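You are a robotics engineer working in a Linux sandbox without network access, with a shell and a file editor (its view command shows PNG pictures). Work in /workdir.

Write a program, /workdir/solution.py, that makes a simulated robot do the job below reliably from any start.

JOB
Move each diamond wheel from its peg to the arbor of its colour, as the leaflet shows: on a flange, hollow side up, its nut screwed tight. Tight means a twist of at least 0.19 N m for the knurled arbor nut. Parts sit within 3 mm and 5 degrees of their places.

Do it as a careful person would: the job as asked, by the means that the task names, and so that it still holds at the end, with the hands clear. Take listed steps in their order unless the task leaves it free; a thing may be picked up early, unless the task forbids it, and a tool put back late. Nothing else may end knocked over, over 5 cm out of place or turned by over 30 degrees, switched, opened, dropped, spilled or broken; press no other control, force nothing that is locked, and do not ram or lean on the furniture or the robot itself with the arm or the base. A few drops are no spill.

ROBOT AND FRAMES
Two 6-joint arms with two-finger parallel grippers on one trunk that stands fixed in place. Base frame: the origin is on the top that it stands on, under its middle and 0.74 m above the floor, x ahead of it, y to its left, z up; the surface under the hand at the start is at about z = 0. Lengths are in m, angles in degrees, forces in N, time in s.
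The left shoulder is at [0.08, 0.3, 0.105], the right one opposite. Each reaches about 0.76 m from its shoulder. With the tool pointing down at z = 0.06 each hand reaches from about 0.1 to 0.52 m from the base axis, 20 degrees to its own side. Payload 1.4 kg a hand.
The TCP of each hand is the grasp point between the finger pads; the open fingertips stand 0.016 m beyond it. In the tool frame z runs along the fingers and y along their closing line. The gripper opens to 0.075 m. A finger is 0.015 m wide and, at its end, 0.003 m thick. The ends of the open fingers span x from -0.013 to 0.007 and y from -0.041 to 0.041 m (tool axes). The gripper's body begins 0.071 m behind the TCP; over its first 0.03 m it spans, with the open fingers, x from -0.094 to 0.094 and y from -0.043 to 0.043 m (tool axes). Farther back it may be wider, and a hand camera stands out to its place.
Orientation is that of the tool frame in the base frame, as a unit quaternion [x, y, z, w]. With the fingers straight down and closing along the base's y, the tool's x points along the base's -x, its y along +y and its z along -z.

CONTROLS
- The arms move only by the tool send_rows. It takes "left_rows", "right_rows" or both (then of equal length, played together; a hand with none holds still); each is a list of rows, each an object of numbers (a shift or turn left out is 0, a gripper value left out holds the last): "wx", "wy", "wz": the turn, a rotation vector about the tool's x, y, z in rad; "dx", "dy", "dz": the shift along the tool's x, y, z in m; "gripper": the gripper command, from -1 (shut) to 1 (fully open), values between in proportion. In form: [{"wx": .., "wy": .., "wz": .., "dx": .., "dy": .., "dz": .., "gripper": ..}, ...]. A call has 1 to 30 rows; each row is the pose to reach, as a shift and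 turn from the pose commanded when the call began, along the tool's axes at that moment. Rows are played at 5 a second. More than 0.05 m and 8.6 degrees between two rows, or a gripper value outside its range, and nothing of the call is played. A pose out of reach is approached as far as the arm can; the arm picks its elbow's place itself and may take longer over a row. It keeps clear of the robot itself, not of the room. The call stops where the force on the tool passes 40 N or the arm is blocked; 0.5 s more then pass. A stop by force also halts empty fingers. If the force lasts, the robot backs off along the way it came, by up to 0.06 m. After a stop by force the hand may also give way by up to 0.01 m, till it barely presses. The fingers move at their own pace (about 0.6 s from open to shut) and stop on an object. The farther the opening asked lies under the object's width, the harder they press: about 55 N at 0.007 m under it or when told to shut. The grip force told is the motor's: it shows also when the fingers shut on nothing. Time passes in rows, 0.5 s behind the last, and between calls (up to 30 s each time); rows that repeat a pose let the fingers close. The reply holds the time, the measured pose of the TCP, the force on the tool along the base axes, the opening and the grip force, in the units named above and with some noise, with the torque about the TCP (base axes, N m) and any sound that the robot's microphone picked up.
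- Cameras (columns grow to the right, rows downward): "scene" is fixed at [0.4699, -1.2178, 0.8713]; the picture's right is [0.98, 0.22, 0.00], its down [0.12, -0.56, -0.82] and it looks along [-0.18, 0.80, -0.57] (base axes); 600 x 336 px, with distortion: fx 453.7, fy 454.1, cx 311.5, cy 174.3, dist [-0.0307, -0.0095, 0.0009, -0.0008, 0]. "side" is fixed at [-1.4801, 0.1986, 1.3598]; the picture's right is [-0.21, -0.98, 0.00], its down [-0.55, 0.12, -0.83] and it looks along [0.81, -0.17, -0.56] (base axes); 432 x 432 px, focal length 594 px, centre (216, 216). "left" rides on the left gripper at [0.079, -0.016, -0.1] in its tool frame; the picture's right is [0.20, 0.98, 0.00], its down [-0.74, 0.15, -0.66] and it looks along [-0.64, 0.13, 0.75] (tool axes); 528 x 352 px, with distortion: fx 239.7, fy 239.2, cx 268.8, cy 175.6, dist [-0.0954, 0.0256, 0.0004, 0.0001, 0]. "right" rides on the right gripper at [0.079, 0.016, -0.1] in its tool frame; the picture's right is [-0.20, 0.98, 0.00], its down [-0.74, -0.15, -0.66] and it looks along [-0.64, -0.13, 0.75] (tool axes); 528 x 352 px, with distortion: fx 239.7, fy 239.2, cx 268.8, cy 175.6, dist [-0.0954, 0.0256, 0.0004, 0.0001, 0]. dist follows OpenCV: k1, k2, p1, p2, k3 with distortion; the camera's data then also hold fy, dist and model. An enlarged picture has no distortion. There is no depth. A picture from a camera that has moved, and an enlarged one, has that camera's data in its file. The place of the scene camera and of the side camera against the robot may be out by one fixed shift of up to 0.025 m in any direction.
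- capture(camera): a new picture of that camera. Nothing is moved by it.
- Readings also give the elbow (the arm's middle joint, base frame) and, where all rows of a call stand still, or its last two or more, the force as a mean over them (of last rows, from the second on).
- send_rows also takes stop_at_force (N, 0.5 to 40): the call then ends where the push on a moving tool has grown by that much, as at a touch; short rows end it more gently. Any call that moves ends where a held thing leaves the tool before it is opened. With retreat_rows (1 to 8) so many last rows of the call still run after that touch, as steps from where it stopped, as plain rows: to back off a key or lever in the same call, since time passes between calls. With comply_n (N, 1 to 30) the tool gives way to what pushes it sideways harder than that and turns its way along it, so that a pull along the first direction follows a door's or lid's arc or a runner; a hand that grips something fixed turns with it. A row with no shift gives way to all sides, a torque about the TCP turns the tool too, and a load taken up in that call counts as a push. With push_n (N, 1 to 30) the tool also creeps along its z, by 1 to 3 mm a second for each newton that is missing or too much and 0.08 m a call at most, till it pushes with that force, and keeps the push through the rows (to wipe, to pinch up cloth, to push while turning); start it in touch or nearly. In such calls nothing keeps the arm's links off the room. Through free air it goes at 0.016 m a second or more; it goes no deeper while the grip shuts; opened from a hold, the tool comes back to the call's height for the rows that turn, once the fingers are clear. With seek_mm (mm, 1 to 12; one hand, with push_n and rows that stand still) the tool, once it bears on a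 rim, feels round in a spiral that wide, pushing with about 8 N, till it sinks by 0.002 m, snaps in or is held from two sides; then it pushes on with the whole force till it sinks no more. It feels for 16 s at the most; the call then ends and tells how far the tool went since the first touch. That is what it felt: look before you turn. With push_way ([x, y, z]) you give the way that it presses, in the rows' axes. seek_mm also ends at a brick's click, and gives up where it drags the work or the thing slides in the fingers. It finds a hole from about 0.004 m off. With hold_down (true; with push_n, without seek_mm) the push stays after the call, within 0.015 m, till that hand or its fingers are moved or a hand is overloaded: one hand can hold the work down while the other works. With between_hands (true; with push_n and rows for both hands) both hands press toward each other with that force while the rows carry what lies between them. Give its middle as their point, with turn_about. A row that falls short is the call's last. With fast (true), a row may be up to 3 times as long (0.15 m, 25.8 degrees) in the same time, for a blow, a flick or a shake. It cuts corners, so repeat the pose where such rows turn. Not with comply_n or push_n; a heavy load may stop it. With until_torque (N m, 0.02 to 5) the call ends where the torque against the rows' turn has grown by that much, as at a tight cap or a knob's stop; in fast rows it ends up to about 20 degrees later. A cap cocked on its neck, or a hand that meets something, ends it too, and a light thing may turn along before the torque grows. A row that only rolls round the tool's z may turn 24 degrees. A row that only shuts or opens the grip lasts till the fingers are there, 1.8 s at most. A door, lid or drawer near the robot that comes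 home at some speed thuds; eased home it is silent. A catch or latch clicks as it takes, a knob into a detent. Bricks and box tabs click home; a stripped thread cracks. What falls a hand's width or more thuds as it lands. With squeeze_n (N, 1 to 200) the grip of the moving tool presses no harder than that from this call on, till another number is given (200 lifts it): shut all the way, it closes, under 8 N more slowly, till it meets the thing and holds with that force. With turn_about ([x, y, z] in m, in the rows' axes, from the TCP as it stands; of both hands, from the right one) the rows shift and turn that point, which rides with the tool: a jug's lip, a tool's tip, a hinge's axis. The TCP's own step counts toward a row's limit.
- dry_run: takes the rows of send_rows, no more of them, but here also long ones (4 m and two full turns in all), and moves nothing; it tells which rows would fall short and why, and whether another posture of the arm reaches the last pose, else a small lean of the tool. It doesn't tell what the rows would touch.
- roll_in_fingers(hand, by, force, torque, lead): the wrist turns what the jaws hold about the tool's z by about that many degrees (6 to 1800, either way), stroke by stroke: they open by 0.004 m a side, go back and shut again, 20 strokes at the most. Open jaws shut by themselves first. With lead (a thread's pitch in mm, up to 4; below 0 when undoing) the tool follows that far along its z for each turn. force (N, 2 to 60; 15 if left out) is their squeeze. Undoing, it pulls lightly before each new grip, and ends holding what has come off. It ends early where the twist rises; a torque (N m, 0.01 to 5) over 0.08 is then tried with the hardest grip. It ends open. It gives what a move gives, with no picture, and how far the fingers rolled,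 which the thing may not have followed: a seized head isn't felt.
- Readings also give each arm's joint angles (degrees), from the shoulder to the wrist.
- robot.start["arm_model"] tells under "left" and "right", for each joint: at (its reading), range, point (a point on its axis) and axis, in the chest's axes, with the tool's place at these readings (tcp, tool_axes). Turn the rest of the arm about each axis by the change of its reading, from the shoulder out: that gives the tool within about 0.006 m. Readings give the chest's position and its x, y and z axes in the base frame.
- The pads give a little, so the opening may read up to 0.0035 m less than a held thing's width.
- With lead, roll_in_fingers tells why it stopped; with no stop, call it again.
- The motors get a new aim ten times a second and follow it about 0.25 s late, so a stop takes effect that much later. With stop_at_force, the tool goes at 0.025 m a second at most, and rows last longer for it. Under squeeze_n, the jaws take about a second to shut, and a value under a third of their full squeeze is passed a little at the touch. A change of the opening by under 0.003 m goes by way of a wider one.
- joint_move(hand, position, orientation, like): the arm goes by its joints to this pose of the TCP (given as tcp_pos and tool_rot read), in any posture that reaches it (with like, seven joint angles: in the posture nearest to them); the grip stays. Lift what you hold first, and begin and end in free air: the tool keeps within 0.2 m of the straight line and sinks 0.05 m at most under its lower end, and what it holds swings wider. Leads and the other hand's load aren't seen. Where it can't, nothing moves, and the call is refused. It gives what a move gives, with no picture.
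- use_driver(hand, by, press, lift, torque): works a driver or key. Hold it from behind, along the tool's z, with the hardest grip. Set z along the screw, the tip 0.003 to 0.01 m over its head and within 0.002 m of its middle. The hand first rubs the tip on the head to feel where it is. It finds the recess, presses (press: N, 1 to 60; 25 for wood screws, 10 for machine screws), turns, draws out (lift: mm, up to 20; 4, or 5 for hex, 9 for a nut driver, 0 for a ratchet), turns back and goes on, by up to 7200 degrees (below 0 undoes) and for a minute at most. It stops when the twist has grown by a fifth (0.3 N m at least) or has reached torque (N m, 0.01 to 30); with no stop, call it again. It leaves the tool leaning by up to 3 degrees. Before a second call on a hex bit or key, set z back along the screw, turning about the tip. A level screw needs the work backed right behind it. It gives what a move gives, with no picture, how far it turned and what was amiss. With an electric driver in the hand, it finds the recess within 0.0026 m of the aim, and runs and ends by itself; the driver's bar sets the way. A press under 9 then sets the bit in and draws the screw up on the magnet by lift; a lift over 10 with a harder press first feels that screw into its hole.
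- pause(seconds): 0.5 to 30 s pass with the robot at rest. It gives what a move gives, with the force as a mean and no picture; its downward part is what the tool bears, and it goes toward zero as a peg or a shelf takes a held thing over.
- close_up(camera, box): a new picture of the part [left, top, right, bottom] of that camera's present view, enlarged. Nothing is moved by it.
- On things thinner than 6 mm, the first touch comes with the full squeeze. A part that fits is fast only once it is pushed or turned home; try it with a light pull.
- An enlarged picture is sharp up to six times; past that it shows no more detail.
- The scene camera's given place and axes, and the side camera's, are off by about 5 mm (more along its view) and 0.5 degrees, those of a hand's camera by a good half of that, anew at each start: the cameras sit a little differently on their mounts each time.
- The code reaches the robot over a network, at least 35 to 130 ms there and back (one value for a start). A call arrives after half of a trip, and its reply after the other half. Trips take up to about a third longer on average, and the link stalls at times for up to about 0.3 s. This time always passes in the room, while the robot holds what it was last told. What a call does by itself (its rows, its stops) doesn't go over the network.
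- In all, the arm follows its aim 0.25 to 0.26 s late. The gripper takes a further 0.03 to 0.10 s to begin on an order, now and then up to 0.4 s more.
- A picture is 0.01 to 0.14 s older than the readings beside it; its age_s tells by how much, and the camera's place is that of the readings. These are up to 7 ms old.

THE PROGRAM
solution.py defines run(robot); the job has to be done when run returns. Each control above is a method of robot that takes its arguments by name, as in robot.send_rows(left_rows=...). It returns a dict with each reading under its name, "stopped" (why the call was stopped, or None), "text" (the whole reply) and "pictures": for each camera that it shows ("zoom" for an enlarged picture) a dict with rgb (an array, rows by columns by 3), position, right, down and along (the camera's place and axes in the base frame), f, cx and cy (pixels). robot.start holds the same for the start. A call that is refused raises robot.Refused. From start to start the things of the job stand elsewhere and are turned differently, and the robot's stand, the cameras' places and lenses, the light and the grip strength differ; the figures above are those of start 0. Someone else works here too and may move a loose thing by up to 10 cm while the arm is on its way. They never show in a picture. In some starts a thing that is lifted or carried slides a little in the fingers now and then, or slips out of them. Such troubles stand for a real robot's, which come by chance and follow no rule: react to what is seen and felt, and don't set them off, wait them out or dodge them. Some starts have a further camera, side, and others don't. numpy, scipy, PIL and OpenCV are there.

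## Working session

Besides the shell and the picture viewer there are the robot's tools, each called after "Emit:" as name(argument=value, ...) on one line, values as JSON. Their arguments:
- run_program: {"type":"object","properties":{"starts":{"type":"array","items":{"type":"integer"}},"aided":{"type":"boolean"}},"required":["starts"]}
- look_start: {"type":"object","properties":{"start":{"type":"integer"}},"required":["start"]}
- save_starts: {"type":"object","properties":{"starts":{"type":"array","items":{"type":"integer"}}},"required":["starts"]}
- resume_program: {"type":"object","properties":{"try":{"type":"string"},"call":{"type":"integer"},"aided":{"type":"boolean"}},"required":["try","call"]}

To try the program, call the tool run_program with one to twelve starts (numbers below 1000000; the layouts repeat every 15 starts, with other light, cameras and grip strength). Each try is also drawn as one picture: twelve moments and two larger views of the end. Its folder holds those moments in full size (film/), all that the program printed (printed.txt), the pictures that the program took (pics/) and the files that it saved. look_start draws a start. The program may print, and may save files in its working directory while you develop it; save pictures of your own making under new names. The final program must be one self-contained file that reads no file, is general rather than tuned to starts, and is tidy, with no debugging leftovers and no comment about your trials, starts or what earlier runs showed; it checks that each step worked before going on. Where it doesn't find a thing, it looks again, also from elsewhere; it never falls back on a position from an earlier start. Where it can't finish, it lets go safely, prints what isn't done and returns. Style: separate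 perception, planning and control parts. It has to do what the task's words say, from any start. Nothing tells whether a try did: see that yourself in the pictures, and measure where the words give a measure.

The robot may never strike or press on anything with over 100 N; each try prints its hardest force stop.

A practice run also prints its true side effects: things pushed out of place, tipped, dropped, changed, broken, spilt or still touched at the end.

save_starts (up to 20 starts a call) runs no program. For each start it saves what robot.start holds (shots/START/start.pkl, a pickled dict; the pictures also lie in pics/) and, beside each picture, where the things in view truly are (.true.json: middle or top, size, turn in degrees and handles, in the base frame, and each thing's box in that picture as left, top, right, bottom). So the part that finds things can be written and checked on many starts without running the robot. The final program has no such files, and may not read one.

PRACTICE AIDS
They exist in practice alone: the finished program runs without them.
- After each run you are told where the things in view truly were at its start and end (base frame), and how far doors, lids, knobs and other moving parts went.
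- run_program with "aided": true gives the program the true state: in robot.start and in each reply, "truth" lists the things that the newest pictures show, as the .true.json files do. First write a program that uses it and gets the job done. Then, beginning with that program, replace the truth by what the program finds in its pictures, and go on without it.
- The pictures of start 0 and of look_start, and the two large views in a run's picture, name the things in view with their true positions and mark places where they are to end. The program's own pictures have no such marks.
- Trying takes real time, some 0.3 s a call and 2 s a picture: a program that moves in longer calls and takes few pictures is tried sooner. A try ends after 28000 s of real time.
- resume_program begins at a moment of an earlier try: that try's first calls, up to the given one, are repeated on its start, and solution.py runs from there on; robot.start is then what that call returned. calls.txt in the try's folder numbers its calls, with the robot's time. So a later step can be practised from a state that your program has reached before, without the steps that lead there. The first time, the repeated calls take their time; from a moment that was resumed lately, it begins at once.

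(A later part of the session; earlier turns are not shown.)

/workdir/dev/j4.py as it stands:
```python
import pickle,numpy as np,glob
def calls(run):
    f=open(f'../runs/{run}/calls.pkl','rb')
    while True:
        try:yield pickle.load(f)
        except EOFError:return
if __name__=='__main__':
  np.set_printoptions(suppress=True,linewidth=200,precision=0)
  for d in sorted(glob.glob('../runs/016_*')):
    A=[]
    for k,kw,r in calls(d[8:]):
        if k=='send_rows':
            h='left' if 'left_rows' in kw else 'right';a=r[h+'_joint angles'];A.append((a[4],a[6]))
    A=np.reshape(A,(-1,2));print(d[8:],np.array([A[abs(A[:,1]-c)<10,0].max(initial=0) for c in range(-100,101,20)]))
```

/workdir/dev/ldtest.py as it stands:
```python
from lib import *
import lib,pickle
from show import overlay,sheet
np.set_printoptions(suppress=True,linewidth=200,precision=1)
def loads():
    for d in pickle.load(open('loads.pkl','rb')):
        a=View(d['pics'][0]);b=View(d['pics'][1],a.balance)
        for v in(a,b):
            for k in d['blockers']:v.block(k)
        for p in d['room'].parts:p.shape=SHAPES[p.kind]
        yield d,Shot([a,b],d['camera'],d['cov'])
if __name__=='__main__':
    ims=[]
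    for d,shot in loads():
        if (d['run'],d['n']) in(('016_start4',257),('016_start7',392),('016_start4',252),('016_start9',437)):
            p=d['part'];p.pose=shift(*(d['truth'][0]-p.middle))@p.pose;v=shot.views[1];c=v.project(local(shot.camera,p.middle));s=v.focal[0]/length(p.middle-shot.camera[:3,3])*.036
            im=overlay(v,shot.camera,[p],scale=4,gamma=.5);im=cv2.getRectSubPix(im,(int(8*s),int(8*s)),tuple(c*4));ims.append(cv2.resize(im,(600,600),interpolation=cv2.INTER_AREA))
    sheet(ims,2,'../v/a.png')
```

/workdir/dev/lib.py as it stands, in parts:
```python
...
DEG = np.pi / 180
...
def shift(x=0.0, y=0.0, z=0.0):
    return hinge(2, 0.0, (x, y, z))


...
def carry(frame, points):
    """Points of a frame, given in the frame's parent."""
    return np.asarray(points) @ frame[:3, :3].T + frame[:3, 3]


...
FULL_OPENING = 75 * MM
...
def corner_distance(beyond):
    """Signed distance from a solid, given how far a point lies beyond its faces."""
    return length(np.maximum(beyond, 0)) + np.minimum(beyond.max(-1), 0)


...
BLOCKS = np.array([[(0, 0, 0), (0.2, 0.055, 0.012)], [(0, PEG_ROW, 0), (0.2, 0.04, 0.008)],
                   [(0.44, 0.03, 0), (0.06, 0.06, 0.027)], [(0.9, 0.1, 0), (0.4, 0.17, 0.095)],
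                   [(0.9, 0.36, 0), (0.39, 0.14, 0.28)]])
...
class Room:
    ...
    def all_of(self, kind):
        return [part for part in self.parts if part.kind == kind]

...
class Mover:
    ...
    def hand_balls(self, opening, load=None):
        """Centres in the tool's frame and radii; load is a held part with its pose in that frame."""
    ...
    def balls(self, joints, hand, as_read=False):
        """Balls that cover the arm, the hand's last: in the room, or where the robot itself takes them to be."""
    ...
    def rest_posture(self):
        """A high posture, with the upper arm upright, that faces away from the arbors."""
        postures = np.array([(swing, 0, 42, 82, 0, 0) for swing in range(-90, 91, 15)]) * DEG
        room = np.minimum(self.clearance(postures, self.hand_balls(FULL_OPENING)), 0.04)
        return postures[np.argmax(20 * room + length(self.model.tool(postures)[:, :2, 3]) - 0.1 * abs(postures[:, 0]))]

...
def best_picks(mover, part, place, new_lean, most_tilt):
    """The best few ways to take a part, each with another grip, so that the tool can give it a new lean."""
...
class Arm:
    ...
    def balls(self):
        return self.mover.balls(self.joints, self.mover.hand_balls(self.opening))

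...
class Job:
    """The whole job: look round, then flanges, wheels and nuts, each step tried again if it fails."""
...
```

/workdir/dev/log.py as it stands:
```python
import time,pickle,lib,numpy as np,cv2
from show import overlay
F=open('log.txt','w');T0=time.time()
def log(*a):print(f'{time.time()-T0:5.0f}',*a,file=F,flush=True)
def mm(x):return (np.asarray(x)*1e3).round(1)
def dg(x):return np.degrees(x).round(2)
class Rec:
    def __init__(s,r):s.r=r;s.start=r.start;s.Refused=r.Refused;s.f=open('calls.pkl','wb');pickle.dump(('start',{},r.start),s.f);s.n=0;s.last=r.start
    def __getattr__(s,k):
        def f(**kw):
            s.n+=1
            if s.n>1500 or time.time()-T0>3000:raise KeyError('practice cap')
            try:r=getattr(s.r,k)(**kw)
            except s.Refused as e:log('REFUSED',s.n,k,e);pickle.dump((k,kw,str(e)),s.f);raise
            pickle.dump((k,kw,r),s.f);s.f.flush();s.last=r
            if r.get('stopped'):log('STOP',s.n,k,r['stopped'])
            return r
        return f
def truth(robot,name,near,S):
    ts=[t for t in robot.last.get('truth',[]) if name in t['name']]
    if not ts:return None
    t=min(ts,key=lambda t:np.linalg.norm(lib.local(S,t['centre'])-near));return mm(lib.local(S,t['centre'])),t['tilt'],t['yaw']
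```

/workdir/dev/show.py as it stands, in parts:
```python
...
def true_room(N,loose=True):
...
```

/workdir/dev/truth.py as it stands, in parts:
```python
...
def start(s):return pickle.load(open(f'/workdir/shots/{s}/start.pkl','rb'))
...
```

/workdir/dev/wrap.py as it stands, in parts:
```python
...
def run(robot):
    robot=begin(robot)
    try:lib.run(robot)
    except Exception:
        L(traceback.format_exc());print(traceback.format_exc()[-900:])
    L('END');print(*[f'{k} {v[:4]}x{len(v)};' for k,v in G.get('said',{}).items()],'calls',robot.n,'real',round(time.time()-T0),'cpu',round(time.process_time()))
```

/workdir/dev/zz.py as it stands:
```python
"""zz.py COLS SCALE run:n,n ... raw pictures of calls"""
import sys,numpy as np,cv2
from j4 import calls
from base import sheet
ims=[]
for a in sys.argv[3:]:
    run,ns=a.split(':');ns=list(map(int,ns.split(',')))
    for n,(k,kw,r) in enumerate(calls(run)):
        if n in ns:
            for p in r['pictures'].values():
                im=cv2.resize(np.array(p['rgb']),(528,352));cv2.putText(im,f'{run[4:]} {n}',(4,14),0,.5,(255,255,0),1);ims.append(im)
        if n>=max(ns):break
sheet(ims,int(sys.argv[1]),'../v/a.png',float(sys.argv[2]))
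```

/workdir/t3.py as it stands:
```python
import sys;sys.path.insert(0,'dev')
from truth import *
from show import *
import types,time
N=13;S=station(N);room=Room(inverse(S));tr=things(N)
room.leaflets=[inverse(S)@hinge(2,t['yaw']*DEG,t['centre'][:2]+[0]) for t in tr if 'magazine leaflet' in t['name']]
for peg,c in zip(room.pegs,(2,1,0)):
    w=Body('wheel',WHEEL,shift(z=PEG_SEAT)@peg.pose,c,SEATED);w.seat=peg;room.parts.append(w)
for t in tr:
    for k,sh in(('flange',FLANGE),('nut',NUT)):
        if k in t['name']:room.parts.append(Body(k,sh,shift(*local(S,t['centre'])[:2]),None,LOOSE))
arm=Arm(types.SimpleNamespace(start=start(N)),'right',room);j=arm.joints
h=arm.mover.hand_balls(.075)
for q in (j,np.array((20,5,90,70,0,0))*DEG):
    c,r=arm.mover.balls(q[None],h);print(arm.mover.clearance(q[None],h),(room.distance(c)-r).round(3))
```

```bash
cd /workdir; free -g | head -2; df -h /workdir | tail -1; sed -i 's/print(traceback.format_exc()\[-900:\])/print(traceback.format_exc()[-60:])/' dev/wrap.py; ls -d runs/019*; cat > ev <<'E'
#!/bin/bash
# ev RUN FROM TO : key events
W=${W:-150} /workdir/lg $1 $2 $3 | grep -E "PLAN|PRINT|LOSE|INJECT|STOP|SEARCH|FORCE${4:+|$4}" | sed -E 's/ t[0-9]+ / /; s/ [0-9.]+s$//; s/Setback: //; s/stopped in row.*the held/held/; s/[()]//g; s/\.[0-9]?([], ])/\1/g' | grep -v "stopped: injected" | awk '{k=$0; sub(/^#[0-9]+ /,"",k); if($2=="SEARCH"){if(k!=s)print; s=k} else if(k!=p)print; if($2!="SEARCH")p=k}'
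E
chmod +x ev; for r in 1021 1022; do echo -- $r; ./ev 019_start$r 0 560; done
```

```text
               total        used        free      shared  buff/cache   available
Mem:               3           0           3           0           0           3
/dev/vda        252G   12G   70G  15% /
runs/019_start1020
runs/019_start1021
runs/019_start1022
runs/019_start1023
runs/019_start1024
runs/019_start1025
runs/019_start1026
runs/019_start1027
runs/019_start1028
runs/019_start1029
runs/019_start1031
runs/019_start1032
-- 1021
#11 SEARCH missing ['nut', 'nut']
#16 SEARCH missing ['nut']
#29 SEARCH missing []
#51 PLAN flange [-311 -35 -0 ] -> blue arbor 'right', 0, 0, 75, [82, 26, 89, 63, -3, 6], [130, 0, 28]
#56  LOSE flange [-311 -35 -0 ] measure true-seen [ 5 -65 0 ] tilt 0 yaw -12.0
#61 SEARCH missing ['flange']
#237 SEARCH missing []
#241 PLAN flange [-182 -29 12 ] -> blue arbor 'right', 1.36, 5, 75, [ 57, 6, 112, 59, 2, 63], [130, 0, 28] 0.
#250  LOSE flange [-182 -29 12 ] measure true-seen [-124 -71 -12 ] tilt 0 yaw -12.0
#255 SEARCH missing ['flange']
#537 PLAN flange [-343 129 0 ] -> blue arbor 'right', 0.44, 15, 75, [74, 49, 49, 64, -3, -2], [130, 0, 28] 0.6
#548 INJECTED DROP flange 15 35
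#551  LOSE flange [-65 139 86] recover true-seen [-32 10 -34] tilt 0 yaw -104.0
#558 SEARCH missing ['flange', 'flange']
-- 1022
#10 SEARCH missing ['nut', 'nut']
#18 SEARCH missing []
#41 PLAN flange [-113 -174 -0 ] -> blue arbor 'right', 0.06, 0, 75, [ 46, -27, 141, 60, 1, 44], [130, 0, 28] 0
#46  LOSE flange [-113 -174 -0 ] measure true-seen [-31 -44 0 ] tilt 0 yaw 18.0
#50 SEARCH missing ['flange']
#362 PLAN flange [-301 -35 -0 ] -> blue arbor 'right', 0.25, 0, 75, [ 79, 16, 103, 55, 1, 91], [130, 0, 28] 0
#373 INJECTED DROP flange 11 33
#376  LOSE flange [-144 49 91] recover true-seen [-38 -13 -76] tilt 7 yaw 149.0
#383 SEARCH missing ['flange', 'flange']
#390 SEARCH missing ['flange']
```

```bash
cd /workdir; W=150 ./lg 019_start1021 54 68 | grep -E "ident|MEAS|exam"; W=150 ./lg 019_start1022 44 58 | grep -E "ident|MEAS|exam"; cd dev; python r1.py 019_start1021:56:130 019_start1022:46:130; python zz.py 3 1 019_start1021:55,64,71 019_start1022:45,53,60
```

```text
#56 t44  ident flange [-311.9 -35.1 7. ] 0.31 (([-335.9, -61.8, 0. ]), (0.0)) true-seen [ 29. -39.3 -0. ] tilt 0 yaw -12.0 1.4s
#56 t44 MEASURE flange False 0.35 [-311.9 -35.1 -0. ] moved [0. 0. 0.] lean 0.0 seat None true-seen [ 5. -65.9 0. ] tilt 0 yaw -12.0
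#58 t44  ident flange [-190. -38. 7.] 0.52 (([-191.9, -37. , 12. ]), (0.0)) true-seen [-115. -64.1 -12. ] tilt 0 yaw -12.0 1.5s
#58 t44  examined 0.52
#59 t44  ident flange [-314. -88. 7.] 0.8 (([-307.9, -101.8, -0. ]), (0.0)) true-seen [1. 0.7 0. ] tilt 0 yaw -12.0 0.0s
#60 t44  ident flange [-190. 108. 7.] 0.38 (([-179.9, 107.6, 0. ]), (0.0)) true-seen [-162.4 20.4 -0. ] tilt 0 yaw -77.0 1.5s
#61 t44  ident flange [-108. 162. 7.] 0.4 (([-128.3, 182.2, 8. ]), (0.0)) true-seen [-129.8 120.5 -8. ] tilt 0 yaw -52.0 1.7s
#65 t56  ident flange [-188. -38. 7.] 0.46 (([-180.4, -39.5, 12. ]), (0.0)) true-seen [-126.5 -61.5 -12. ] tilt 0 yaw -12.0 1.3s
#66 t56  ident flange [-116. 220. 7.] 0.24 (([-130.5, 192.8, -0. ]), (0.0)) true-seen [-127.6 109.9 0. ] tilt 0 yaw -52.0 1.4s
#67 t56  ident flange [-190. 114. 7.] 0.36 (([-185., 109., -0.]), (0.0)) true-seen [-157.2 19. 0. ] tilt 0 yaw -77.0 1.5s
#68 t56  ident flange [-190. 152. 7.] 0.4 (([-179.7, 113.2, 8. ]), (0.0)) true-seen [-162.6 14.9 -8. ] tilt 0 yaw -77.0 1.3s
#46 t44  ident flange [-113.2 -174.3 7. ] 0.26 (([-135.7, -205.1, 0. ]), (0.0)) true-seen [ -9.3 -14. -0. ] tilt 0 yaw 18.0 1.4s
#46 t44 MEASURE flange False 0.32 [-113.2 -174.3 -0. ] moved [0. 0. 0.] lean 0.0 seat None true-seen [-31.8 -44.9 0. ] tilt 0 yaw 18.0
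#48 t44  ident flange [-188. -48. 7.] 0.49 (([-176.8, -34.5, 0. ]), (0.0)) true-seen [-123.8 -0.8 -0. ] tilt 0 yaw 135.0 1.5s
#49 t44  ident flange [ -8. -96. 7.] 0.37 (([ -7.2, -64.7, -0. ]), (0.0)) true-seen [-137.7 -154.5 0. ] tilt 0 yaw 18.0 1.5s
#50 t44  ident flange [ -86. -234. 7.] 0.25 (([-114. , -232.9, 0. ]), (0.0)) true-seen [-31. 13.8 -0. ] tilt 0 yaw 18.0 1.5s
#54 t57  ident flange [-144. -220. 7.] 0.85 (([-145.4, -219.7, -0. ]), (0.0)) true-seen [0.5 0.6 0. ] tilt 0 yaw 18.0 0.1s
#55 t57  ident flange [184. 112. 7.] 0.35 (([150.5, 119.1, 8. ]), (0.0)) true-seen [-295.5 -338.2 -8. ] tilt 0 yaw 18.0 1.6s
#56 t57  ident flange [116. -80. 7.] 0.39 (([ 99.6, -48.5, -0. ]), (0.0)) true-seen [-244.6 -170.6 0. ] tilt 0 yaw 18.0 1.5s
#57 t57  ident flange [ 74. -132. 7.] 0.18 (([ 72.1, -133.6, 0. ]), (0.0)) true-seen [-217.1 -85.5 -0. ] tilt 0 yaw 18.0 1.4s
019_start1021 flange [-307. -101.    7.] 0 57:r1/10 0.75 e1; 64:-/17; 71:Wr0/7 0.64 e2; 120:Wr0/2 0.51 e0; 126:Wr0/15 0.58 e1
019_start1022 flange [-145. -219.    7.] 0 47:W-/3; 53:r0/10 0.72 e1; 61:-/5; 110:-/20; 117:WrX/15 0.79 e1; 124:-/18
```

View /workdir/v/a.png

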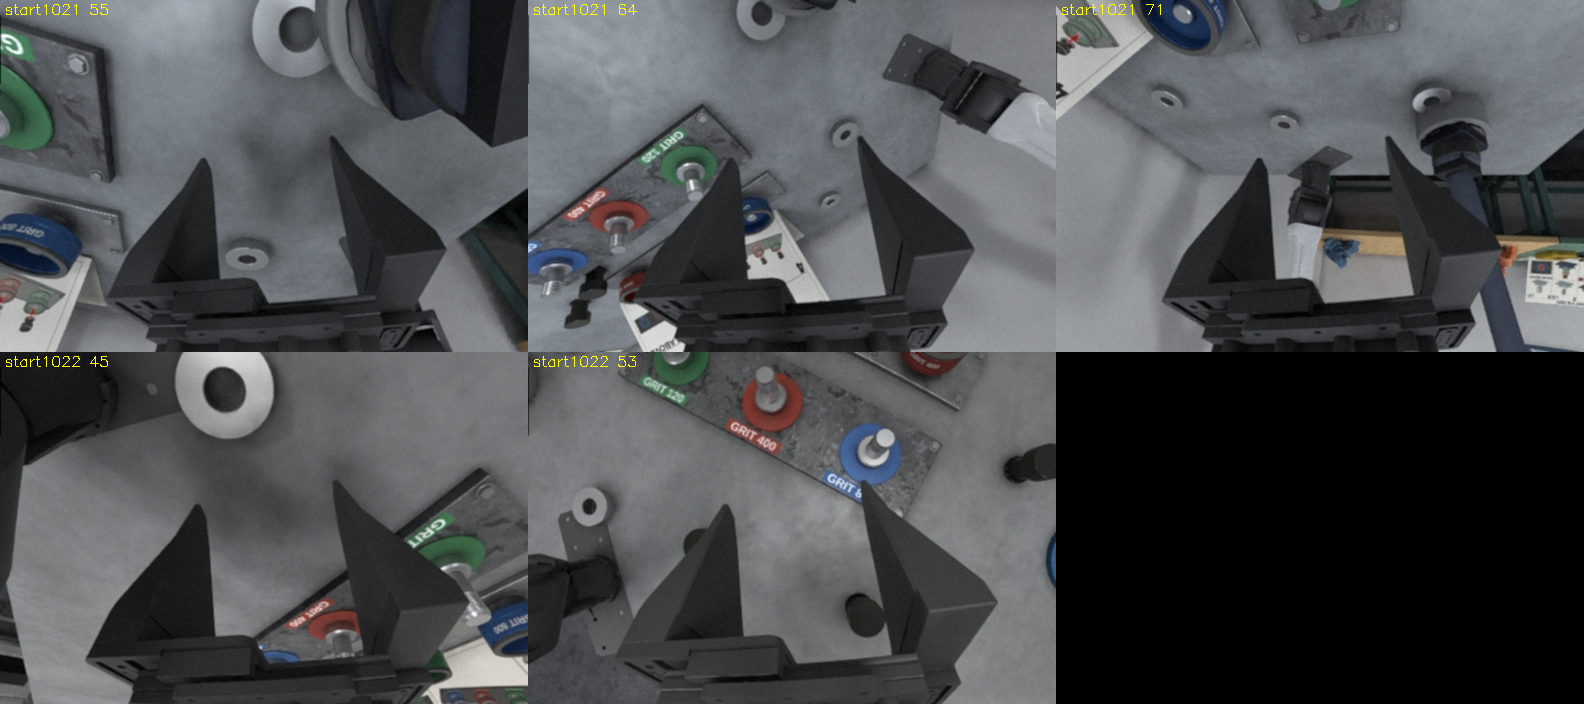

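```bash
cd /workdir; for d in runs/01[3-9]_*; do f=$(grep -hE "LOSE.*(measure|review)" $d/log.txt 2>/dev/null | head -1 | cut -c7-120); [ -n "$f" ] && echo "${d#runs/} $f"; done; ls dev; for r in 1020 1025 1028 1029; do tail -1 runs/019_start$r/log.txt | cut -c1-100; done; grep -rhoE "would meet[^\"]{0,200}" runs/01[6-9]*/calls.txt | sort | uniq -c | sort -rn | head -5
```

```text
016_start1 #45 t44  LOSE flange [-311.8 -35.2 -0. ] measure true-seen [-55.9 -36.2 0. ] tilt 0 yaw -9.0
016_start11 #367 t614  LOSE nut [319.5 170.4 0. ] measure true-seen [-189.4 -169.7 50. ] tilt 0 yaw 63.0
016_start12 #66 t54  LOSE flange [-171. -222. -0.] measure true-seen [-25. -80. 0.] tilt 0 yaw -47.0
016_start4 #223 t306  LOSE nut [296.5 71.5 0. ] measure true-seen [-47.6 60.8 -0. ] tilt 0 yaw -133.0
016_start5 #48 t40  LOSE flange [-214.1 -112. 0. ] measure true-seen [ 86.8 -23.1 -0. ] tilt 0 yaw -149.0
016_start7 #46 t40  LOSE flange [-257.4 -25. -0. ] measure true-seen [17. 78. 0.] tilt 0 yaw -161.0
016_start9 #449 t748  LOSE nut [ 0. 0. 55.] measure true-seen [-3. 5. 2.] tilt 16 yaw 77.0
018_start1007 #496 t712  LOSE flange [-408.8 3.2 -0. ] measure true-seen [-39.5 -44.8 0. ] tilt 0 yaw 158.0
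018_start2001 #475 t861  LOSE nut [332. 157.8 0. ] measure true-seen [ 8.1 -57.3 -0. ] tilt 0 yaw 135.0
018_start2003 #164 t252  LOSE blue wheel [ 160. -234. 37.5] measure true-seen [-39.1 2.3 0.5] tilt 90 yaw -47.0
018_start2005 #79 t91  LOSE flange [ 180. -193. 25.] measure true-seen [ 8.8 -57.3 -18. ] tilt 180 yaw -143.0
019_start1020 #136 t170  LOSE flange [-245.8 4.3 -0. ] measure true-seen [-20.8 60.8 0. ] tilt 180 yaw -129.0
019_start1021 #56 t44  LOSE flange [-311.9 -35.1 -0. ] measure true-seen [ 5. -65.9 0. ] tilt 0 yaw -12.0
019_start1022 #46 t44  LOSE flange [-113.2 -174.3 -0. ] measure true-seen [-31.8 -44.9 0. ] tilt 0 yaw 18.0
019_start1023 #421 t678  LOSE nut [ -46.9 -108.7 0. ] measure true-seen [-91.7 -2.2 -3. ] tilt 90 yaw 157.0
019_start1024 #334 t544  LOSE blue wheel [-67.4 132.8 45.1] measure true-seen [-23.6 -45.5 -7.4] tilt 90 yaw -136.0
019_start1026 #277 t401  LOSE blue wheel [ 260. -254. 37.5] measure true-seen [37.7 -3.2 0.5] tilt 90 yaw 134.0
019_start1027 #370 t597  LOSE blue wheel [382.8 -53.5 63.6] measure true-seen [-186.2 -261.8 -35.8] tilt 0 yaw -80.0
R.pkl
V.pkl
V1.pkl
Z.pkl
__pycache__
base.py
bias.py
body.pkl
c1.py
c2.py
c3.py
c4.py
c5.py
cal0.py
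cal1.py
carve.py
carve2.py
dr.py
dryload.py
e.py
e1.py
e2.py
e3.py
e4.py
e5.py
e6.py
ed.py
exp1.py
fit0.py
fit1.py
fitbody.py
fitbody2.py
fl.py
id_014_start1.pkl
id_014_start11.pkl
id_014_start12.pkl
id_014_start2.pkl
id_014_start3.pkl
id_014_start4.pkl
id_014_start7.pkl
id_014_start9.pkl
idents.py
idshow.py
idtest.py
idtest2.py
j4.py
j5.pkl
j5.py
ldtest.py
lib.py
lib014.py
loads.pkl
log.py
maps.py
mkload.py
mstest.py
oracle.py
ortho.py
r1.py
replay.py
replay2.py
ringfit.py
sh.py
show.py
slips.py
stress.py
stub.py
t.py
t2.py
t3.py
t4.py
truth.py
wrap.py
zz.py
 3051 #426 t670 END
 3209 #422 t669 END
 2988 #365 t549 == take
 3524 #457 t778 END
```

```bash
cd /workdir/dev; cat t3.py; cat dr.py | head -50; cat fitbody2.py; python - <<'E'
from j4 import calls
import collections,re
c=collections.Counter()
for run in ('019_start1031','019_start1026'):
  for k,kw,r in calls(run):
    if k=='dry_run' and 'meet' in r['text']:c[re.sub(r'\d+','N',r['text'])[:330]]+=1
for t,n in c.most_common(3):print(n,t)
E
```

```text
from ldtest import *
import sys
E=[]
for d,shot in loads():
    class A:
        load=(d['part'],d['hold']);track_load=lambda:0
        class model:lens=lambda:d['lens']
    e=Eyes(None,d['room'],[]);e.look=lambda *a:shot;res=[]
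    bf=e.best_fit;e.best_fit=lambda *a:(res.append(bf(*a)),res[-1])[1]
    e.measure_load(A);g=gap(d['hold'],A.load[1]);p=d['part'];err=(d['truth'][0]-p.middle)@(shot.camera@inverse(d['lens']))[:3,:3]
    E.append(np.r_[res[0][0],err/MM,g[1]/DEG,g[3:]/MM,p.at[2]>.06])
    if res[0][0]<.68 or length(err)>.0022 or abs(lean(p.pose)/DEG-d['truth'][1])>3:print(d['run'],d['n'],round(res[0][0],2),E[-1][1:],round(lean(p.pose)/DEG),d['truth'][1])
E=np.array(E)
for s in(0,1):print(np.percentile(E[E[:,-1]==s],[10,50,90],axis=0)*(10,1,1,1,1,1,1,1,1))
import sys
from truth import *
import lib,re
from oracle import oracle,S
def dryrows(run):
    C=calls(run);cmd={};op={}
    for n,(k,kw,r) in enumerate(C):
        if isinstance(r,str):continue
        for h in lib.FEET:
            op[h]=r.get(h+'_gripper_width',op.get(h))
            if k=='joint_move' and kw['hand']==h:cmd[h]=T(Ro.from_quat(kw['orientation']).as_matrix(),kw['position'])
            elif k in('send_rows','dry_run') and h+'_rows' in kw:
                P=[cmd[h]@T(ex([w['wx'],w['wy'],w['wz']]),[w['dx'],w['dy'],w['dz']]) for w in kw[h+'_rows']]
                if k=='send_rows':cmd[h]=P[-1]
                yield n,k,h,op[h],lib.solve_joints(inv(lib.FEET[h])@np.array(P)),r['text']
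if __name__=='__main__':
  for run in sys.argv[1:]:
    c=0
    for n,k,h,op,q,t in dryrows(run):
        m=re.search(r'row (\d+): the arm would meet',t)
        if k=='dry_run' and m and c<12:
            c+=1;i=int(m[1])-1;D=oracle(h,q[i],op,True);w,j=np.unravel_index(D.argmin(),D.shape)
            print(run,n,h,op,np.degrees(q[i]).round(),fk(h,q[i])[:3,3].round(3),round(D.min()*1000),w,(S[j]*1000).round())
from dryload import *
from scipy.optimize import least_squares
import truth as TR,lib
B,_=load()
class R:start=TR.start(2)
room=Room(np.eye(4));arms={n:Arm(R,n,room) for n in FEET}
for a in arms.values():a.model.values[:]=0
C=[]
for name,op,hit,q,dq in B:
    m=arms[name].mover;c,r=m.balls(q,m.hand_balls(op));C.append(c*(1,1 if name=='right' else -1,1))
C=np.array(C)[:,3:];r=r[3:];H=np.array([b[2] for b in B])>0;I=np.arange(len(C))
def td(P,p):
    f=abs(abs(P-(.06,0,0))-(0,.3,0))
    return np.array([corner_distance(np.stack([length(P[...,:2]-(p[0],0))-p[1],P[...,2]-p[2]],-1)),
       rod_distance(P,np.array((p[3],0,.06)),np.array((p[4],0,.6)),p[5]),
       rod_distance(f,np.array((0,0,p[6])),np.array((0,p[7],p[8])),p[9]),
       rod_distance(f,np.array((0,0,0)),np.array((0,0,p[10])),p[11])])
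p=np.array([0,.05,.07,0,-.18,.025,.03,.07,.03,.04,.12,.055])
for it in range(8):
    D=td(C,p)-r;j=D.min(0).argmin(1)
    def f(p):d=td(C[I,j],p).min(0)-r[j];return np.where(H,d,np.minimum(d,0))
    p=least_squares(f,p,loss='soft_l1',f_scale=.004).x
D=td(C,p)-r;w=D.min(2).argmin(0);j=D.min(0).argmin(1)+3;d=D.min((0,2));print(p,np.percentile(d[H],[2,10,50,90,98])*1000)
grp=np.where(j<10,j,np.where(j<46,10+(j-10)%18//6,np.where(j<52,46+(j-46)//3,j)))
for k in range(4):
  for g in np.unique(grp):
    s=(w==k)&(grp==g)
    if (s&H).sum()>25:print(k,g,(s&H).sum(),np.percentile(d[s&H],[2,25,50,75,98])*1000//1)
```

```bash
cd /workdir/dev; cat > t5.py <<'E'
"""map (base frame) of where an upright part can be picked, by which arm"""
import sys,time
from lib import *
import truth as TR
from show import true_room
from multiprocessing import Pool
class R:
    def pause(s,**k):return s.start
N=int(sys.argv[2]);kind=sys.argv[1]
r=R();r.start=TR.start(N);room=true_room(N);job=Job(r,room);a,b=job.arms
for x,y in((a,b),(b,a)):x.mover.other_arm=y.mover.balls(y.mover.rest_posture(),y.mover.hand_balls(FULL_OPENING))
part=room.all_of(kind)[0];room.parts=[part]+room.all_of('wheel')
x0,x1,y0,y1,st=map(float,sys.argv[3:8])
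def row(x):
    s=''
    for y in np.arange(y0,y1,-st):
        part.pose=shift(*carry(room.stand,(x,y,0)))
        sk=carry(part.pose,part.shape.skin)
        if min(corner_distance(abs(sk-m)-h).min() for m,h in BLOCKS)<0:s+='#';continue
        p=[bool(best_picks(arm.mover,part,part.pose,0,56*DEG)) for arm in (a,b)]
        s+='.abB'[p[0]+2*p[1]]
    return f'{x:5.2f} '+s
print('\n'.join(Pool(2).map(row,np.arange(x0,x1,-st),1)))
E
time python t5.py flange 2 0.24 -0.07 0.12 -0.50 0.02
```

```text
 0.24 BBBB###########BBBBBBBBaaaaaaaa
 0.22 BBBBB#########BBBBBBBBBaaaaaaaa
 0.20 BBBBBB#######BBBBBBBBBBaaaaaaaa
 0.18 BBBBBBB#####BBBBBBBBBBaaaaaaaaa
 0.16 BBBBBBBB###BBBBBBBBBBaaaaaaaaaa
 0.14 BBBBBBBBBBBBBBBBBBBBa....aaaaaa
 0.12 BBBBBBBBBBBBBBBBBBa........aaaa
 0.10 BBBBBBBBBBBBBBBB...........aaaa
 0.08 BBBBBBBBBBBBBBBa............aaa
 0.06 BBBBBBBBBBBBBBB.............aaa
 0.04 BBBBb...aBBBBBB............aaaa
 0.02 BBB.......BBBBBb...........aaaa
 0.00 BBbb.....aaBBBBB.........aaaaaa
-0.02 BBBb.....aBBBBBBBa.......aaaaaa
-0.04 BBBb.....aBBBBBBBBaaaaaaaaaaaaa
-0.06 BBBbb...aaBBBBBBBBBBaaaaaaaaaaa
real	2m6.903s
user	3m59.963s
sys	0m4.622s
```

```bash
cd /workdir; for r in 1023 1024 1031; do echo -- $r; ./ev 019_start$r 60 900 | grep -v "SEARCH missing \['" | sed -E 's/ arbor//; s/true-seen/T-S/; s/ yaw.*//; s/ [0-9]\.[0-9]?$//' | cut -c1-125 | grep -vE "PLAN.*', 0(\.[0-9]+)?, -?[0-9]+, .*, 0, (28|42|55)\]"; done
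```

```text
-- 1023
#63 SEARCH missing []
#79 INJECTED DROP flange 17 30
#82  LOSE flange [37 47 81 ] recover T-S [-35 32 -75 ] tilt 14
#86 PLAN flange [-351 267 0 ] -> blue 'right', 1.93, 30, 75, [70, 61, 33, 58, 3, -0], [130, 0, 28]
#114 PLAN flange [-264 304 0 ] -> red 'right', 1.95, 35, 75, [63, 54, 48, 46, 12, 12], [-280, 20, 0]
#199 INJECTED DROP blue wheel 19 25
#202  LOSE blue wheel [132 1 82] recover T-S [ -3 -1 -40] tilt 0
#208 SEARCH missing []
#219 INJECTED DROP green wheel 12 20
#222  LOSE green wheel [-133 1 84] recover T-S [-74 103 -79] tilt 172
#236 INJECTED DROP red wheel 9 17
#239  LOSE red wheel [ 7 11 88] recover T-S [ -8 70 -64] tilt 90
#243 PLAN red wheel [ 6 69 36] -> red 'left', 9.27, 50, 24, [ -37, 28, 97, 21, 29, -111], [-280, 20, 0]
#263 PLAN red wheel [ 6 69 36] -> red 'left', 9.04, 50, 24, [ -38, 29, 97, 18, 28, -109], [-280, 20, 0]
#301 PRINT the right arm was stopped: held thing left the tool; the commanded pose is now the m
#301  LOSE red wheel [-284 22 28] recover T-S [ -3 2 -28] tilt 0
#306 PLAN green wheel [-209 104 32] -> green 'right', 8.73, -135, 41, [ 47, 28, 84, 72, -37, -101], [ 280 
#331 PLAN green wheel [ 281 -234 34] -> green 'right', 4.73, 50, 24, [-11, 38, 84, 80, 38, -50], [ 280, -2
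#350 PLAN green wheel [ 281 -238 0] -> green 'right', 0.38, 0, 24, [-36, 36, 72, 74, 2, -1], [-130, 0, 42
#409 INJECTED DROP nut 1 25
#412  LOSE nut [ -49 -111 85] recover T-S [-88 0 -88] tilt 90
#421  LOSE nut [ -46 -108 0 ] measure T-S [-91 -2 -3 ] tilt 90
#429 SEARCH missing []
#439 PRINT the right arm was stopped: held thing left the tool; the commanded pose is now the 
#439  LOSE nut [ 183 -195 32] recover T-S [ -0 -0 -32] tilt 0
#444 PLAN nut [301 141 0 ] -> blue 'right', 2, 30, 62, [ 0, 58, 33, 60, 2, -2], [130, 0, 55]
#455 INJECTED DROP nut 5 20
#458  LOSE nut [242 96 107] recover T-S [ 121 -50 -107] tilt 180
#462 PLAN nut [-134 -132 18] -> blue 'right', 7.67, 90, 58, [ 53, -25, 137, 72, -13, -96], [ 100, -118, 1
#483 PLAN nut [ 90 -120 21 ] -> blue 'right', 4, -45, 62, [-47, -12, 136, 61, -43, -96], [ 100, -140,
#594 INJECTED DROP nut 13 24
#597  LOSE nut [ 62 -26 87] recover T-S [ 67 26 -37 ] tilt 0
#608 SEARCH missing []
#608 PLAN nut [ 97 -49 12] -> red 'right', 1.29, 20, 62, [ 1, -4, 118, 48, -4, -16], [ 0, 0, 55]
#679 PLAN nut [361 47 45 ] -> green None
#679  LOSE nut [361 47 45 ] start_afresh T-S [ 1 -1 -1 ] tilt 180
#679 PRINT no nut can be brought to its.
#688 SEARCH missing []
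#688 PLAN nut [361 42 46] -> green None
#688  LOSE nut [361 42 46] start_afresh T-S [ 1 4 -2] tilt 180
#688 PRINT no nut can be brought to its.
#690 PLAN nut [361 42 46] -> green None
#690  LOSE nut [361 42 46] start_afresh T-S [ 1 4 -2] tilt 180
#690 PRINT no nut can be brought to its.
-- 1024
#69 INJECTED DROP flange 17 24
#72  LOSE flange [130 -3 83] recover T-S [-71 -41 -71] tilt 180
#83 SEARCH missing []
#83 PLAN flange [ 58 -44 12 ] -> blue 'right', 1.46, 0, 75, [ 3, 7, 111, 60, -1, 27], [130, 0, 28]
#167 INJECTED DROP blue wheel 6 26
#170  LOSE blue wheel [-11 119 84] recover T-S [ 12 25 -60] tilt 0
#180 SEARCH missing []
#189 INJECTED DROP green wheel 6 20
#192  LOSE green wheel [-63 109 115] recover T-S [-40 -24 -91] tilt 89
#196 PLAN green wheel [-25 74 36] -> green 'right', 6.92, -135, 41, [ 24, -7, 124, 31, -12, -17], [ 200 , 
#206 PRINT the fingers did not close on the green wheel.
#207 PLAN green wheel [-25 74 36 ] -> green 'right', 8.53, -140, 41, [ 25, -2, 119, 37, -10, -17], [ 140 , -
#239 INJECTED DROP red wheel 9 17
#242  LOSE red wheel [ 7 13 89] recover T-S [-28 72 -66] tilt 90
#261 SEARCH missing []
#262 PLAN red wheel [-24 72 37] -> red 'right', 3.91, 90, 50, [ 39, 13, 94, 68, -2, -85], [ 260 , -186 , 
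#281 PLAN red wheel [ 261 -187 28] -> red 'right', 4, 50, 24, [-68, 26, 102, 67, -37, 64], [ 260, -200,
#286 PLAN red wheel [ 255 -187 36] -> red 'right', 3.55, 45, 24, [-70, 27, 101, 71, -41, 59], [ 260, -200.
#329 PLAN blue wheel [-67 132 45] -> blue 'right', 5.12, 50, 24, [ 71, 19, 106, 63, 36, -85], [-300, 60, 
#334  LOSE blue wheel [-67 132 45] measure T-S [-23 -45 -7] tilt 90
#341 SEARCH missing []
#341 PLAN blue wheel [-88 82 37] -> blue 'right', 5.48, 50, 18, [ 77, 29, 96, 78, 30, -50], [-300, 60, 0]
#385 PLAN green wheel [ 142 -235 34] -> green 'right', 4.27, 50, 24, [ -7, 25, 103, 75, 30, -48], [ 200, -
#404 PLAN green wheel [ 201 -239 0] -> green 'right', 0.39, 0, 24, [-36, 14, 102, 61, -1, -5], [-130, 0, 4
#431 PLAN nut [297 71 0 ] -> blue 'right', 1.14, -10, 62, [-14, 52, 44, 79, -11, 107], [130, 0, 55]
#450 INJECTED DROP nut 41 50
#454  LOSE nut [131 -0 85] recover T-S [ -1 0 -30] tilt 0
#457 PLAN nut [250 133 0 ] -> red 'right', 1.17, -10, 62, [ 10, 54, 40, 81, 8, -110], [ 0, 0, 55]
#468 INJECTED DROP nut 9 23
#471  LOSE nut [87 93 90] recover T-S [ 41 -93 -35] tilt 0
#527 SEARCH missing []
#527 PLAN nut [279 224 0 ] -> red 'right', 2.76, 40, 62, [ 6, 53, 47, 38, -2, -1], [ 180, -140, 0]
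#540 INJECTED DROP nut 13 29
#543  LOSE nut [261 -6 99] recover T-S [ 4 -80 -99] tilt 180
#550 SEARCH missing []
#550 PLAN nut [-24 78 7] -> red 'right', 1.54, 0, 53, [ 41, 11, 104, 56, 24, 60], [ 0, 0, 55]
#555 PLAN nut [-3 83 14] -> red 'right', 3.86, -30, 53, [ 46, 12, 106, 57, 30, 71], [ 0, 0, 55]
#560 PLAN nut [-11 81 14 ] -> red 'right', 3.16, -25, 53, [ 51, 12, 107, 58, 35, 76], [ 0, 0, 55]
#570 PRINT the fingers did not close on the nut.
#571 PLAN nut [265 -86 44 ] -> red None
#571 PLAN nut [265 -86 44 ] -> green None
#571 PLAN nut [-12 81 13] -> red 'right', 3.37, -25, 53, [ 52, 7, 113, 52, 36, 81], [ 0, 0, 55]
-- 1031
#91 PLAN flange [-377 54 -0 ] -> red 'right', 2.07, 20, 75, [94, 32, 77, 51, 10, 28], [ 0, 0, 28]
#92 PRINT the right arm finds no free way.
#92 PLAN flange [-377 54 -0 ] -> red 'right', 2.47, 25, 75, [95, 29, 83, 46, 16, 36], [ 0, 0, 28]
#93 PRINT the right arm finds no free way.
#93 PLAN flange [-377 54 -0 ] -> red 'right', 2.77, 30, 75, [97, 26, 89, 40, 20, 37], [ 0, 0, 28]
#94 PRINT the right arm finds no free way.
#94 PLAN flange [-377 54 -0 ] -> red 'left', 3.25, -5, 75, [-86, -11, 132, 63, 2, -19], [-400, -180, 0]
#100 SEARCH missing []
#115 PLAN flange [-377 54 -0 ] -> red 'left', 4.19, -5, 75, [-88, -12, 133, 63, 4, -16], [-400, -180, 0]
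#125 PRINT the left arm finds no free way.
#128  LOSE flange [-375 52 79] let_go T-S [ 1 -0 -79] tilt 0
#131 PLAN flange [-375 53 -0 ] -> red 'right', 3.07, 30, 75, [ 91, 22, 96, 30, -8, -16], [ 0, 0, 28]
#172 INJECTED DROP green wheel 13 19
#175  LOSE green wheel [-129 1 81] recover T-S [ 0 6 -22] tilt 30
#206 SEARCH missing []
#206 PLAN green wheel [-140 2 54] -> green 'right', 1, 20, 24, [64, 20, 85, 80, -6, 20], [-130, 0, 42]
#211 PLAN green wheel [-130 0 61] -> green 'right', 1.19, 25, 24, [53, 11, 94, 78, -2, 9], [-130, 0, 42]
#245 INJECTED DROP blue wheel 4 25
#248  LOSE blue wheel [-74 147 86] recover T-S [ 13 -22 -54] tilt 90
#261 INJECTED DROP red wheel 8 18
#264  LOSE red wheel [28 48 91] recover T-S [ 15 34 -81] tilt 4
#297 PLAN blue wheel [-75 117 44] -> blue 'right', 3.64, 90, 50, [ 49, 23, 78, 69, -1, -24], [ 240 , -226.
#316 PLAN blue wheel [ 273 -225 27] -> blue 'right', 4.26, 50, 24, [-75, 25, 104, 72, -32, 49], [ 260, -22
#321 PLAN blue wheel [ 268 -225 37] -> blue 'right', 3.47, 45, 24, [-78, 28, 101, 78, -35, 44], [ 240, -220
#373 INJECTED DROP nut 1 15
#376  LOSE nut [217 -59 80] recover T-S [ 10 -11 -80] tilt 0
#391 INJECTED DROP nut 8 19
#394  LOSE nut [184 20 99] recover T-S [ 43 -90 -99] tilt 0
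#398 PLAN nut [319 169 0 ] -> blue 'right', 1.96, 30, 62, [ 5, 50, 47, 51, 2, 0], [130, 0, 55]
#415 INJECTED DROP nut 2 21
#418  LOSE nut [295 149 77] recover T-S [-14 -16 -80] tilt 90
#494 PLAN nut [274 132 45] -> green None
#494 PLAN nut [274 132 45] -> red None
#494 PLAN nut [366 226 44] -> green None
#494 PLAN nut [366 226 44] -> red None
#494  LOSE nut [274 132 45] start_afresh T-S [ 0 -2 -5] tilt 90
#494  LOSE nut [366 226 44] start_afresh T-S [ 0 -1 -0] tilt 180
#494 PRINT no nut can be brought to its.
```

```bash
cd /workdir; for d in runs/01[3-9]_*; do grep -h -A3 -E "PRINT.*(held thing left|slipped out)" $d/log.txt 2>/dev/null | grep LOSE | sed -E "s/^ *[0-9]+ /${d#runs/0} /; s/ t[0-9]+ +LOSE//; s/\.[0-9]?([], ])/\1/g; s/ yaw.*//; s/recover true-seen//; s/_start/:/"; done | paste - - | column -t -s$'\t'
```

```text
bash: column: command not found
```

```bash
cd /workdir; for d in runs/01[3-9]_*; do grep -h -A3 -E "PRINT.*(held thing left|slipped out)" $d/log.txt 2>/dev/null | grep LOSE | sed -E "s/^ *[0-9]+ /${d#runs/0} /; s/ t[0-9]+ +LOSE//; s/\.[0-9]?([], ])/\1/g; s/ yaw.*//; s/recover true-seen//; s/_start/:/"; done | paste -d'|' - -;  for r in 1020 1025 1026 1028 1029 1032; do echo -- $r; ./ev 019_start$r 60 900 | grep -v "SEARCH missing" | sed -E 's/ arbor//; s/true-seen/T-S/; s/ yaw.*//; s/ [0-9]\.[0-9]?$//' | cut -c1-125 | grep -E "PRINT|None"; done
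```

```text
16:1 #104 flange [-286 -8 9]  [ 13 -21 -9] tilt 0|16:12 #109 flange [-251 33 31]  [ -1 -1 -31] tilt 0
16:12 #204 blue wheel [ 9 122 100]  [-98 31 -76] tilt 28|16:14 #276 red wheel [ 79 88 100 ]  [ 13 -16 -90] tilt 166
16:9 #137 flange [10 80 33]  [ 0 -1 -27] tilt 15|18:1007 #2497 nut [ 103 -138 66]  [-66 -44 -64] tilt 173
18:1010 #69 flange [-395 8 31]  [ 1 -1 -31] tilt 0|18:2003 #56 flange [-237 -105 33]  [ 2 -0 -33] tilt 0
19:1020 #329 blue wheel [227 42 42]  [ 4 -6 -35] tilt 10|19:1023 #301 red wheel [-284 22 28]  [ -3 2 -28] tilt 0
19:1023 #439 nut [ 183 -195 32]  [ -0 -0 -32] tilt 0|19:1025 #139 flange [-283 34 30]  [ -0 -2 -30] tilt 0
19:1027 #98 flange [-248 194 29]  [ 1 -2 -29] tilt 0|19:1027 #250 green wheel [ 0 144 57]  [ -0 0 -33] tilt 0
19:1027 #286 blue wheel [ 193 -149 84]  [ 3 -168 -84] tilt 0|19:1027 #593 nut [ 177 -188 98]  [ -97 -104 -87] tilt 90
19:1027 #764 nut [183 -88 57]  [ -5 1 -38] tilt 90|19:1029 #308 red wheel [-81 90 118]  [ 27 0 -85] tilt 171
-- 1020
#329 PRINT the right arm was stopped: held thing left the tool; the commanded pose is now the 
#425 PLAN nut [ 99 -74 44 ] -> blue None
#425 PLAN nut [ 99 -74 44 ] -> red None
#425 PLAN nut [ 99 -74 44 ] -> green None
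-- 1025
#139 PRINT the right arm was stopped: held thing left the tool; the commanded pose is now the 
#421 PLAN nut [ 94 -115 44] -> blue None
#421 PLAN nut [ 94 -115 44] -> red None
#421 PLAN nut [ 94 -115 44] -> green None
-- 1026
#277 PRINT the blue wheel did not come to rest as it should.
#340 PRINT the right arm finds no free way.
#426 PRINT the right arm finds no free way.
#477 PRINT the right arm finds no free way.
#490 PRINT the fingers did not close on the green wheel.
#492 PRINT the right arm finds no free way.
#640 PRINT no wheel can be brought to its.
-- 1028
#365 PLAN nut [188 77 44] -> blue None
#365 PLAN nut [188 77 44] -> red None
#365 PLAN nut [188 77 44] -> green None
-- 1029
#231 PRINT the fingers did not close on the red wheel.
#308 PRINT the left arm was stopped: held thing left the tool; the commanded pose is now the me
#451 PLAN nut [ 15 -105 18] -> blue None
#451 PLAN nut [ 15 -105 18] -> green None
#451 PLAN nut [ 15 -105 18] -> red None
#456 PLAN nut [ 15 -105 18] -> blue None
#456 PLAN nut [ 15 -105 18] -> green None
#456 PLAN nut [ 15 -105 18] -> red None
#456 PLAN nut [ 178 -161 44] -> blue None
#456 PLAN nut [ 178 -161 44] -> green None
#456 PLAN nut [ 178 -161 44] -> red None
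-- 1032
#657 PLAN nut [335 278 44] -> red None
#657 PRINT no nut can be brought to its.
```

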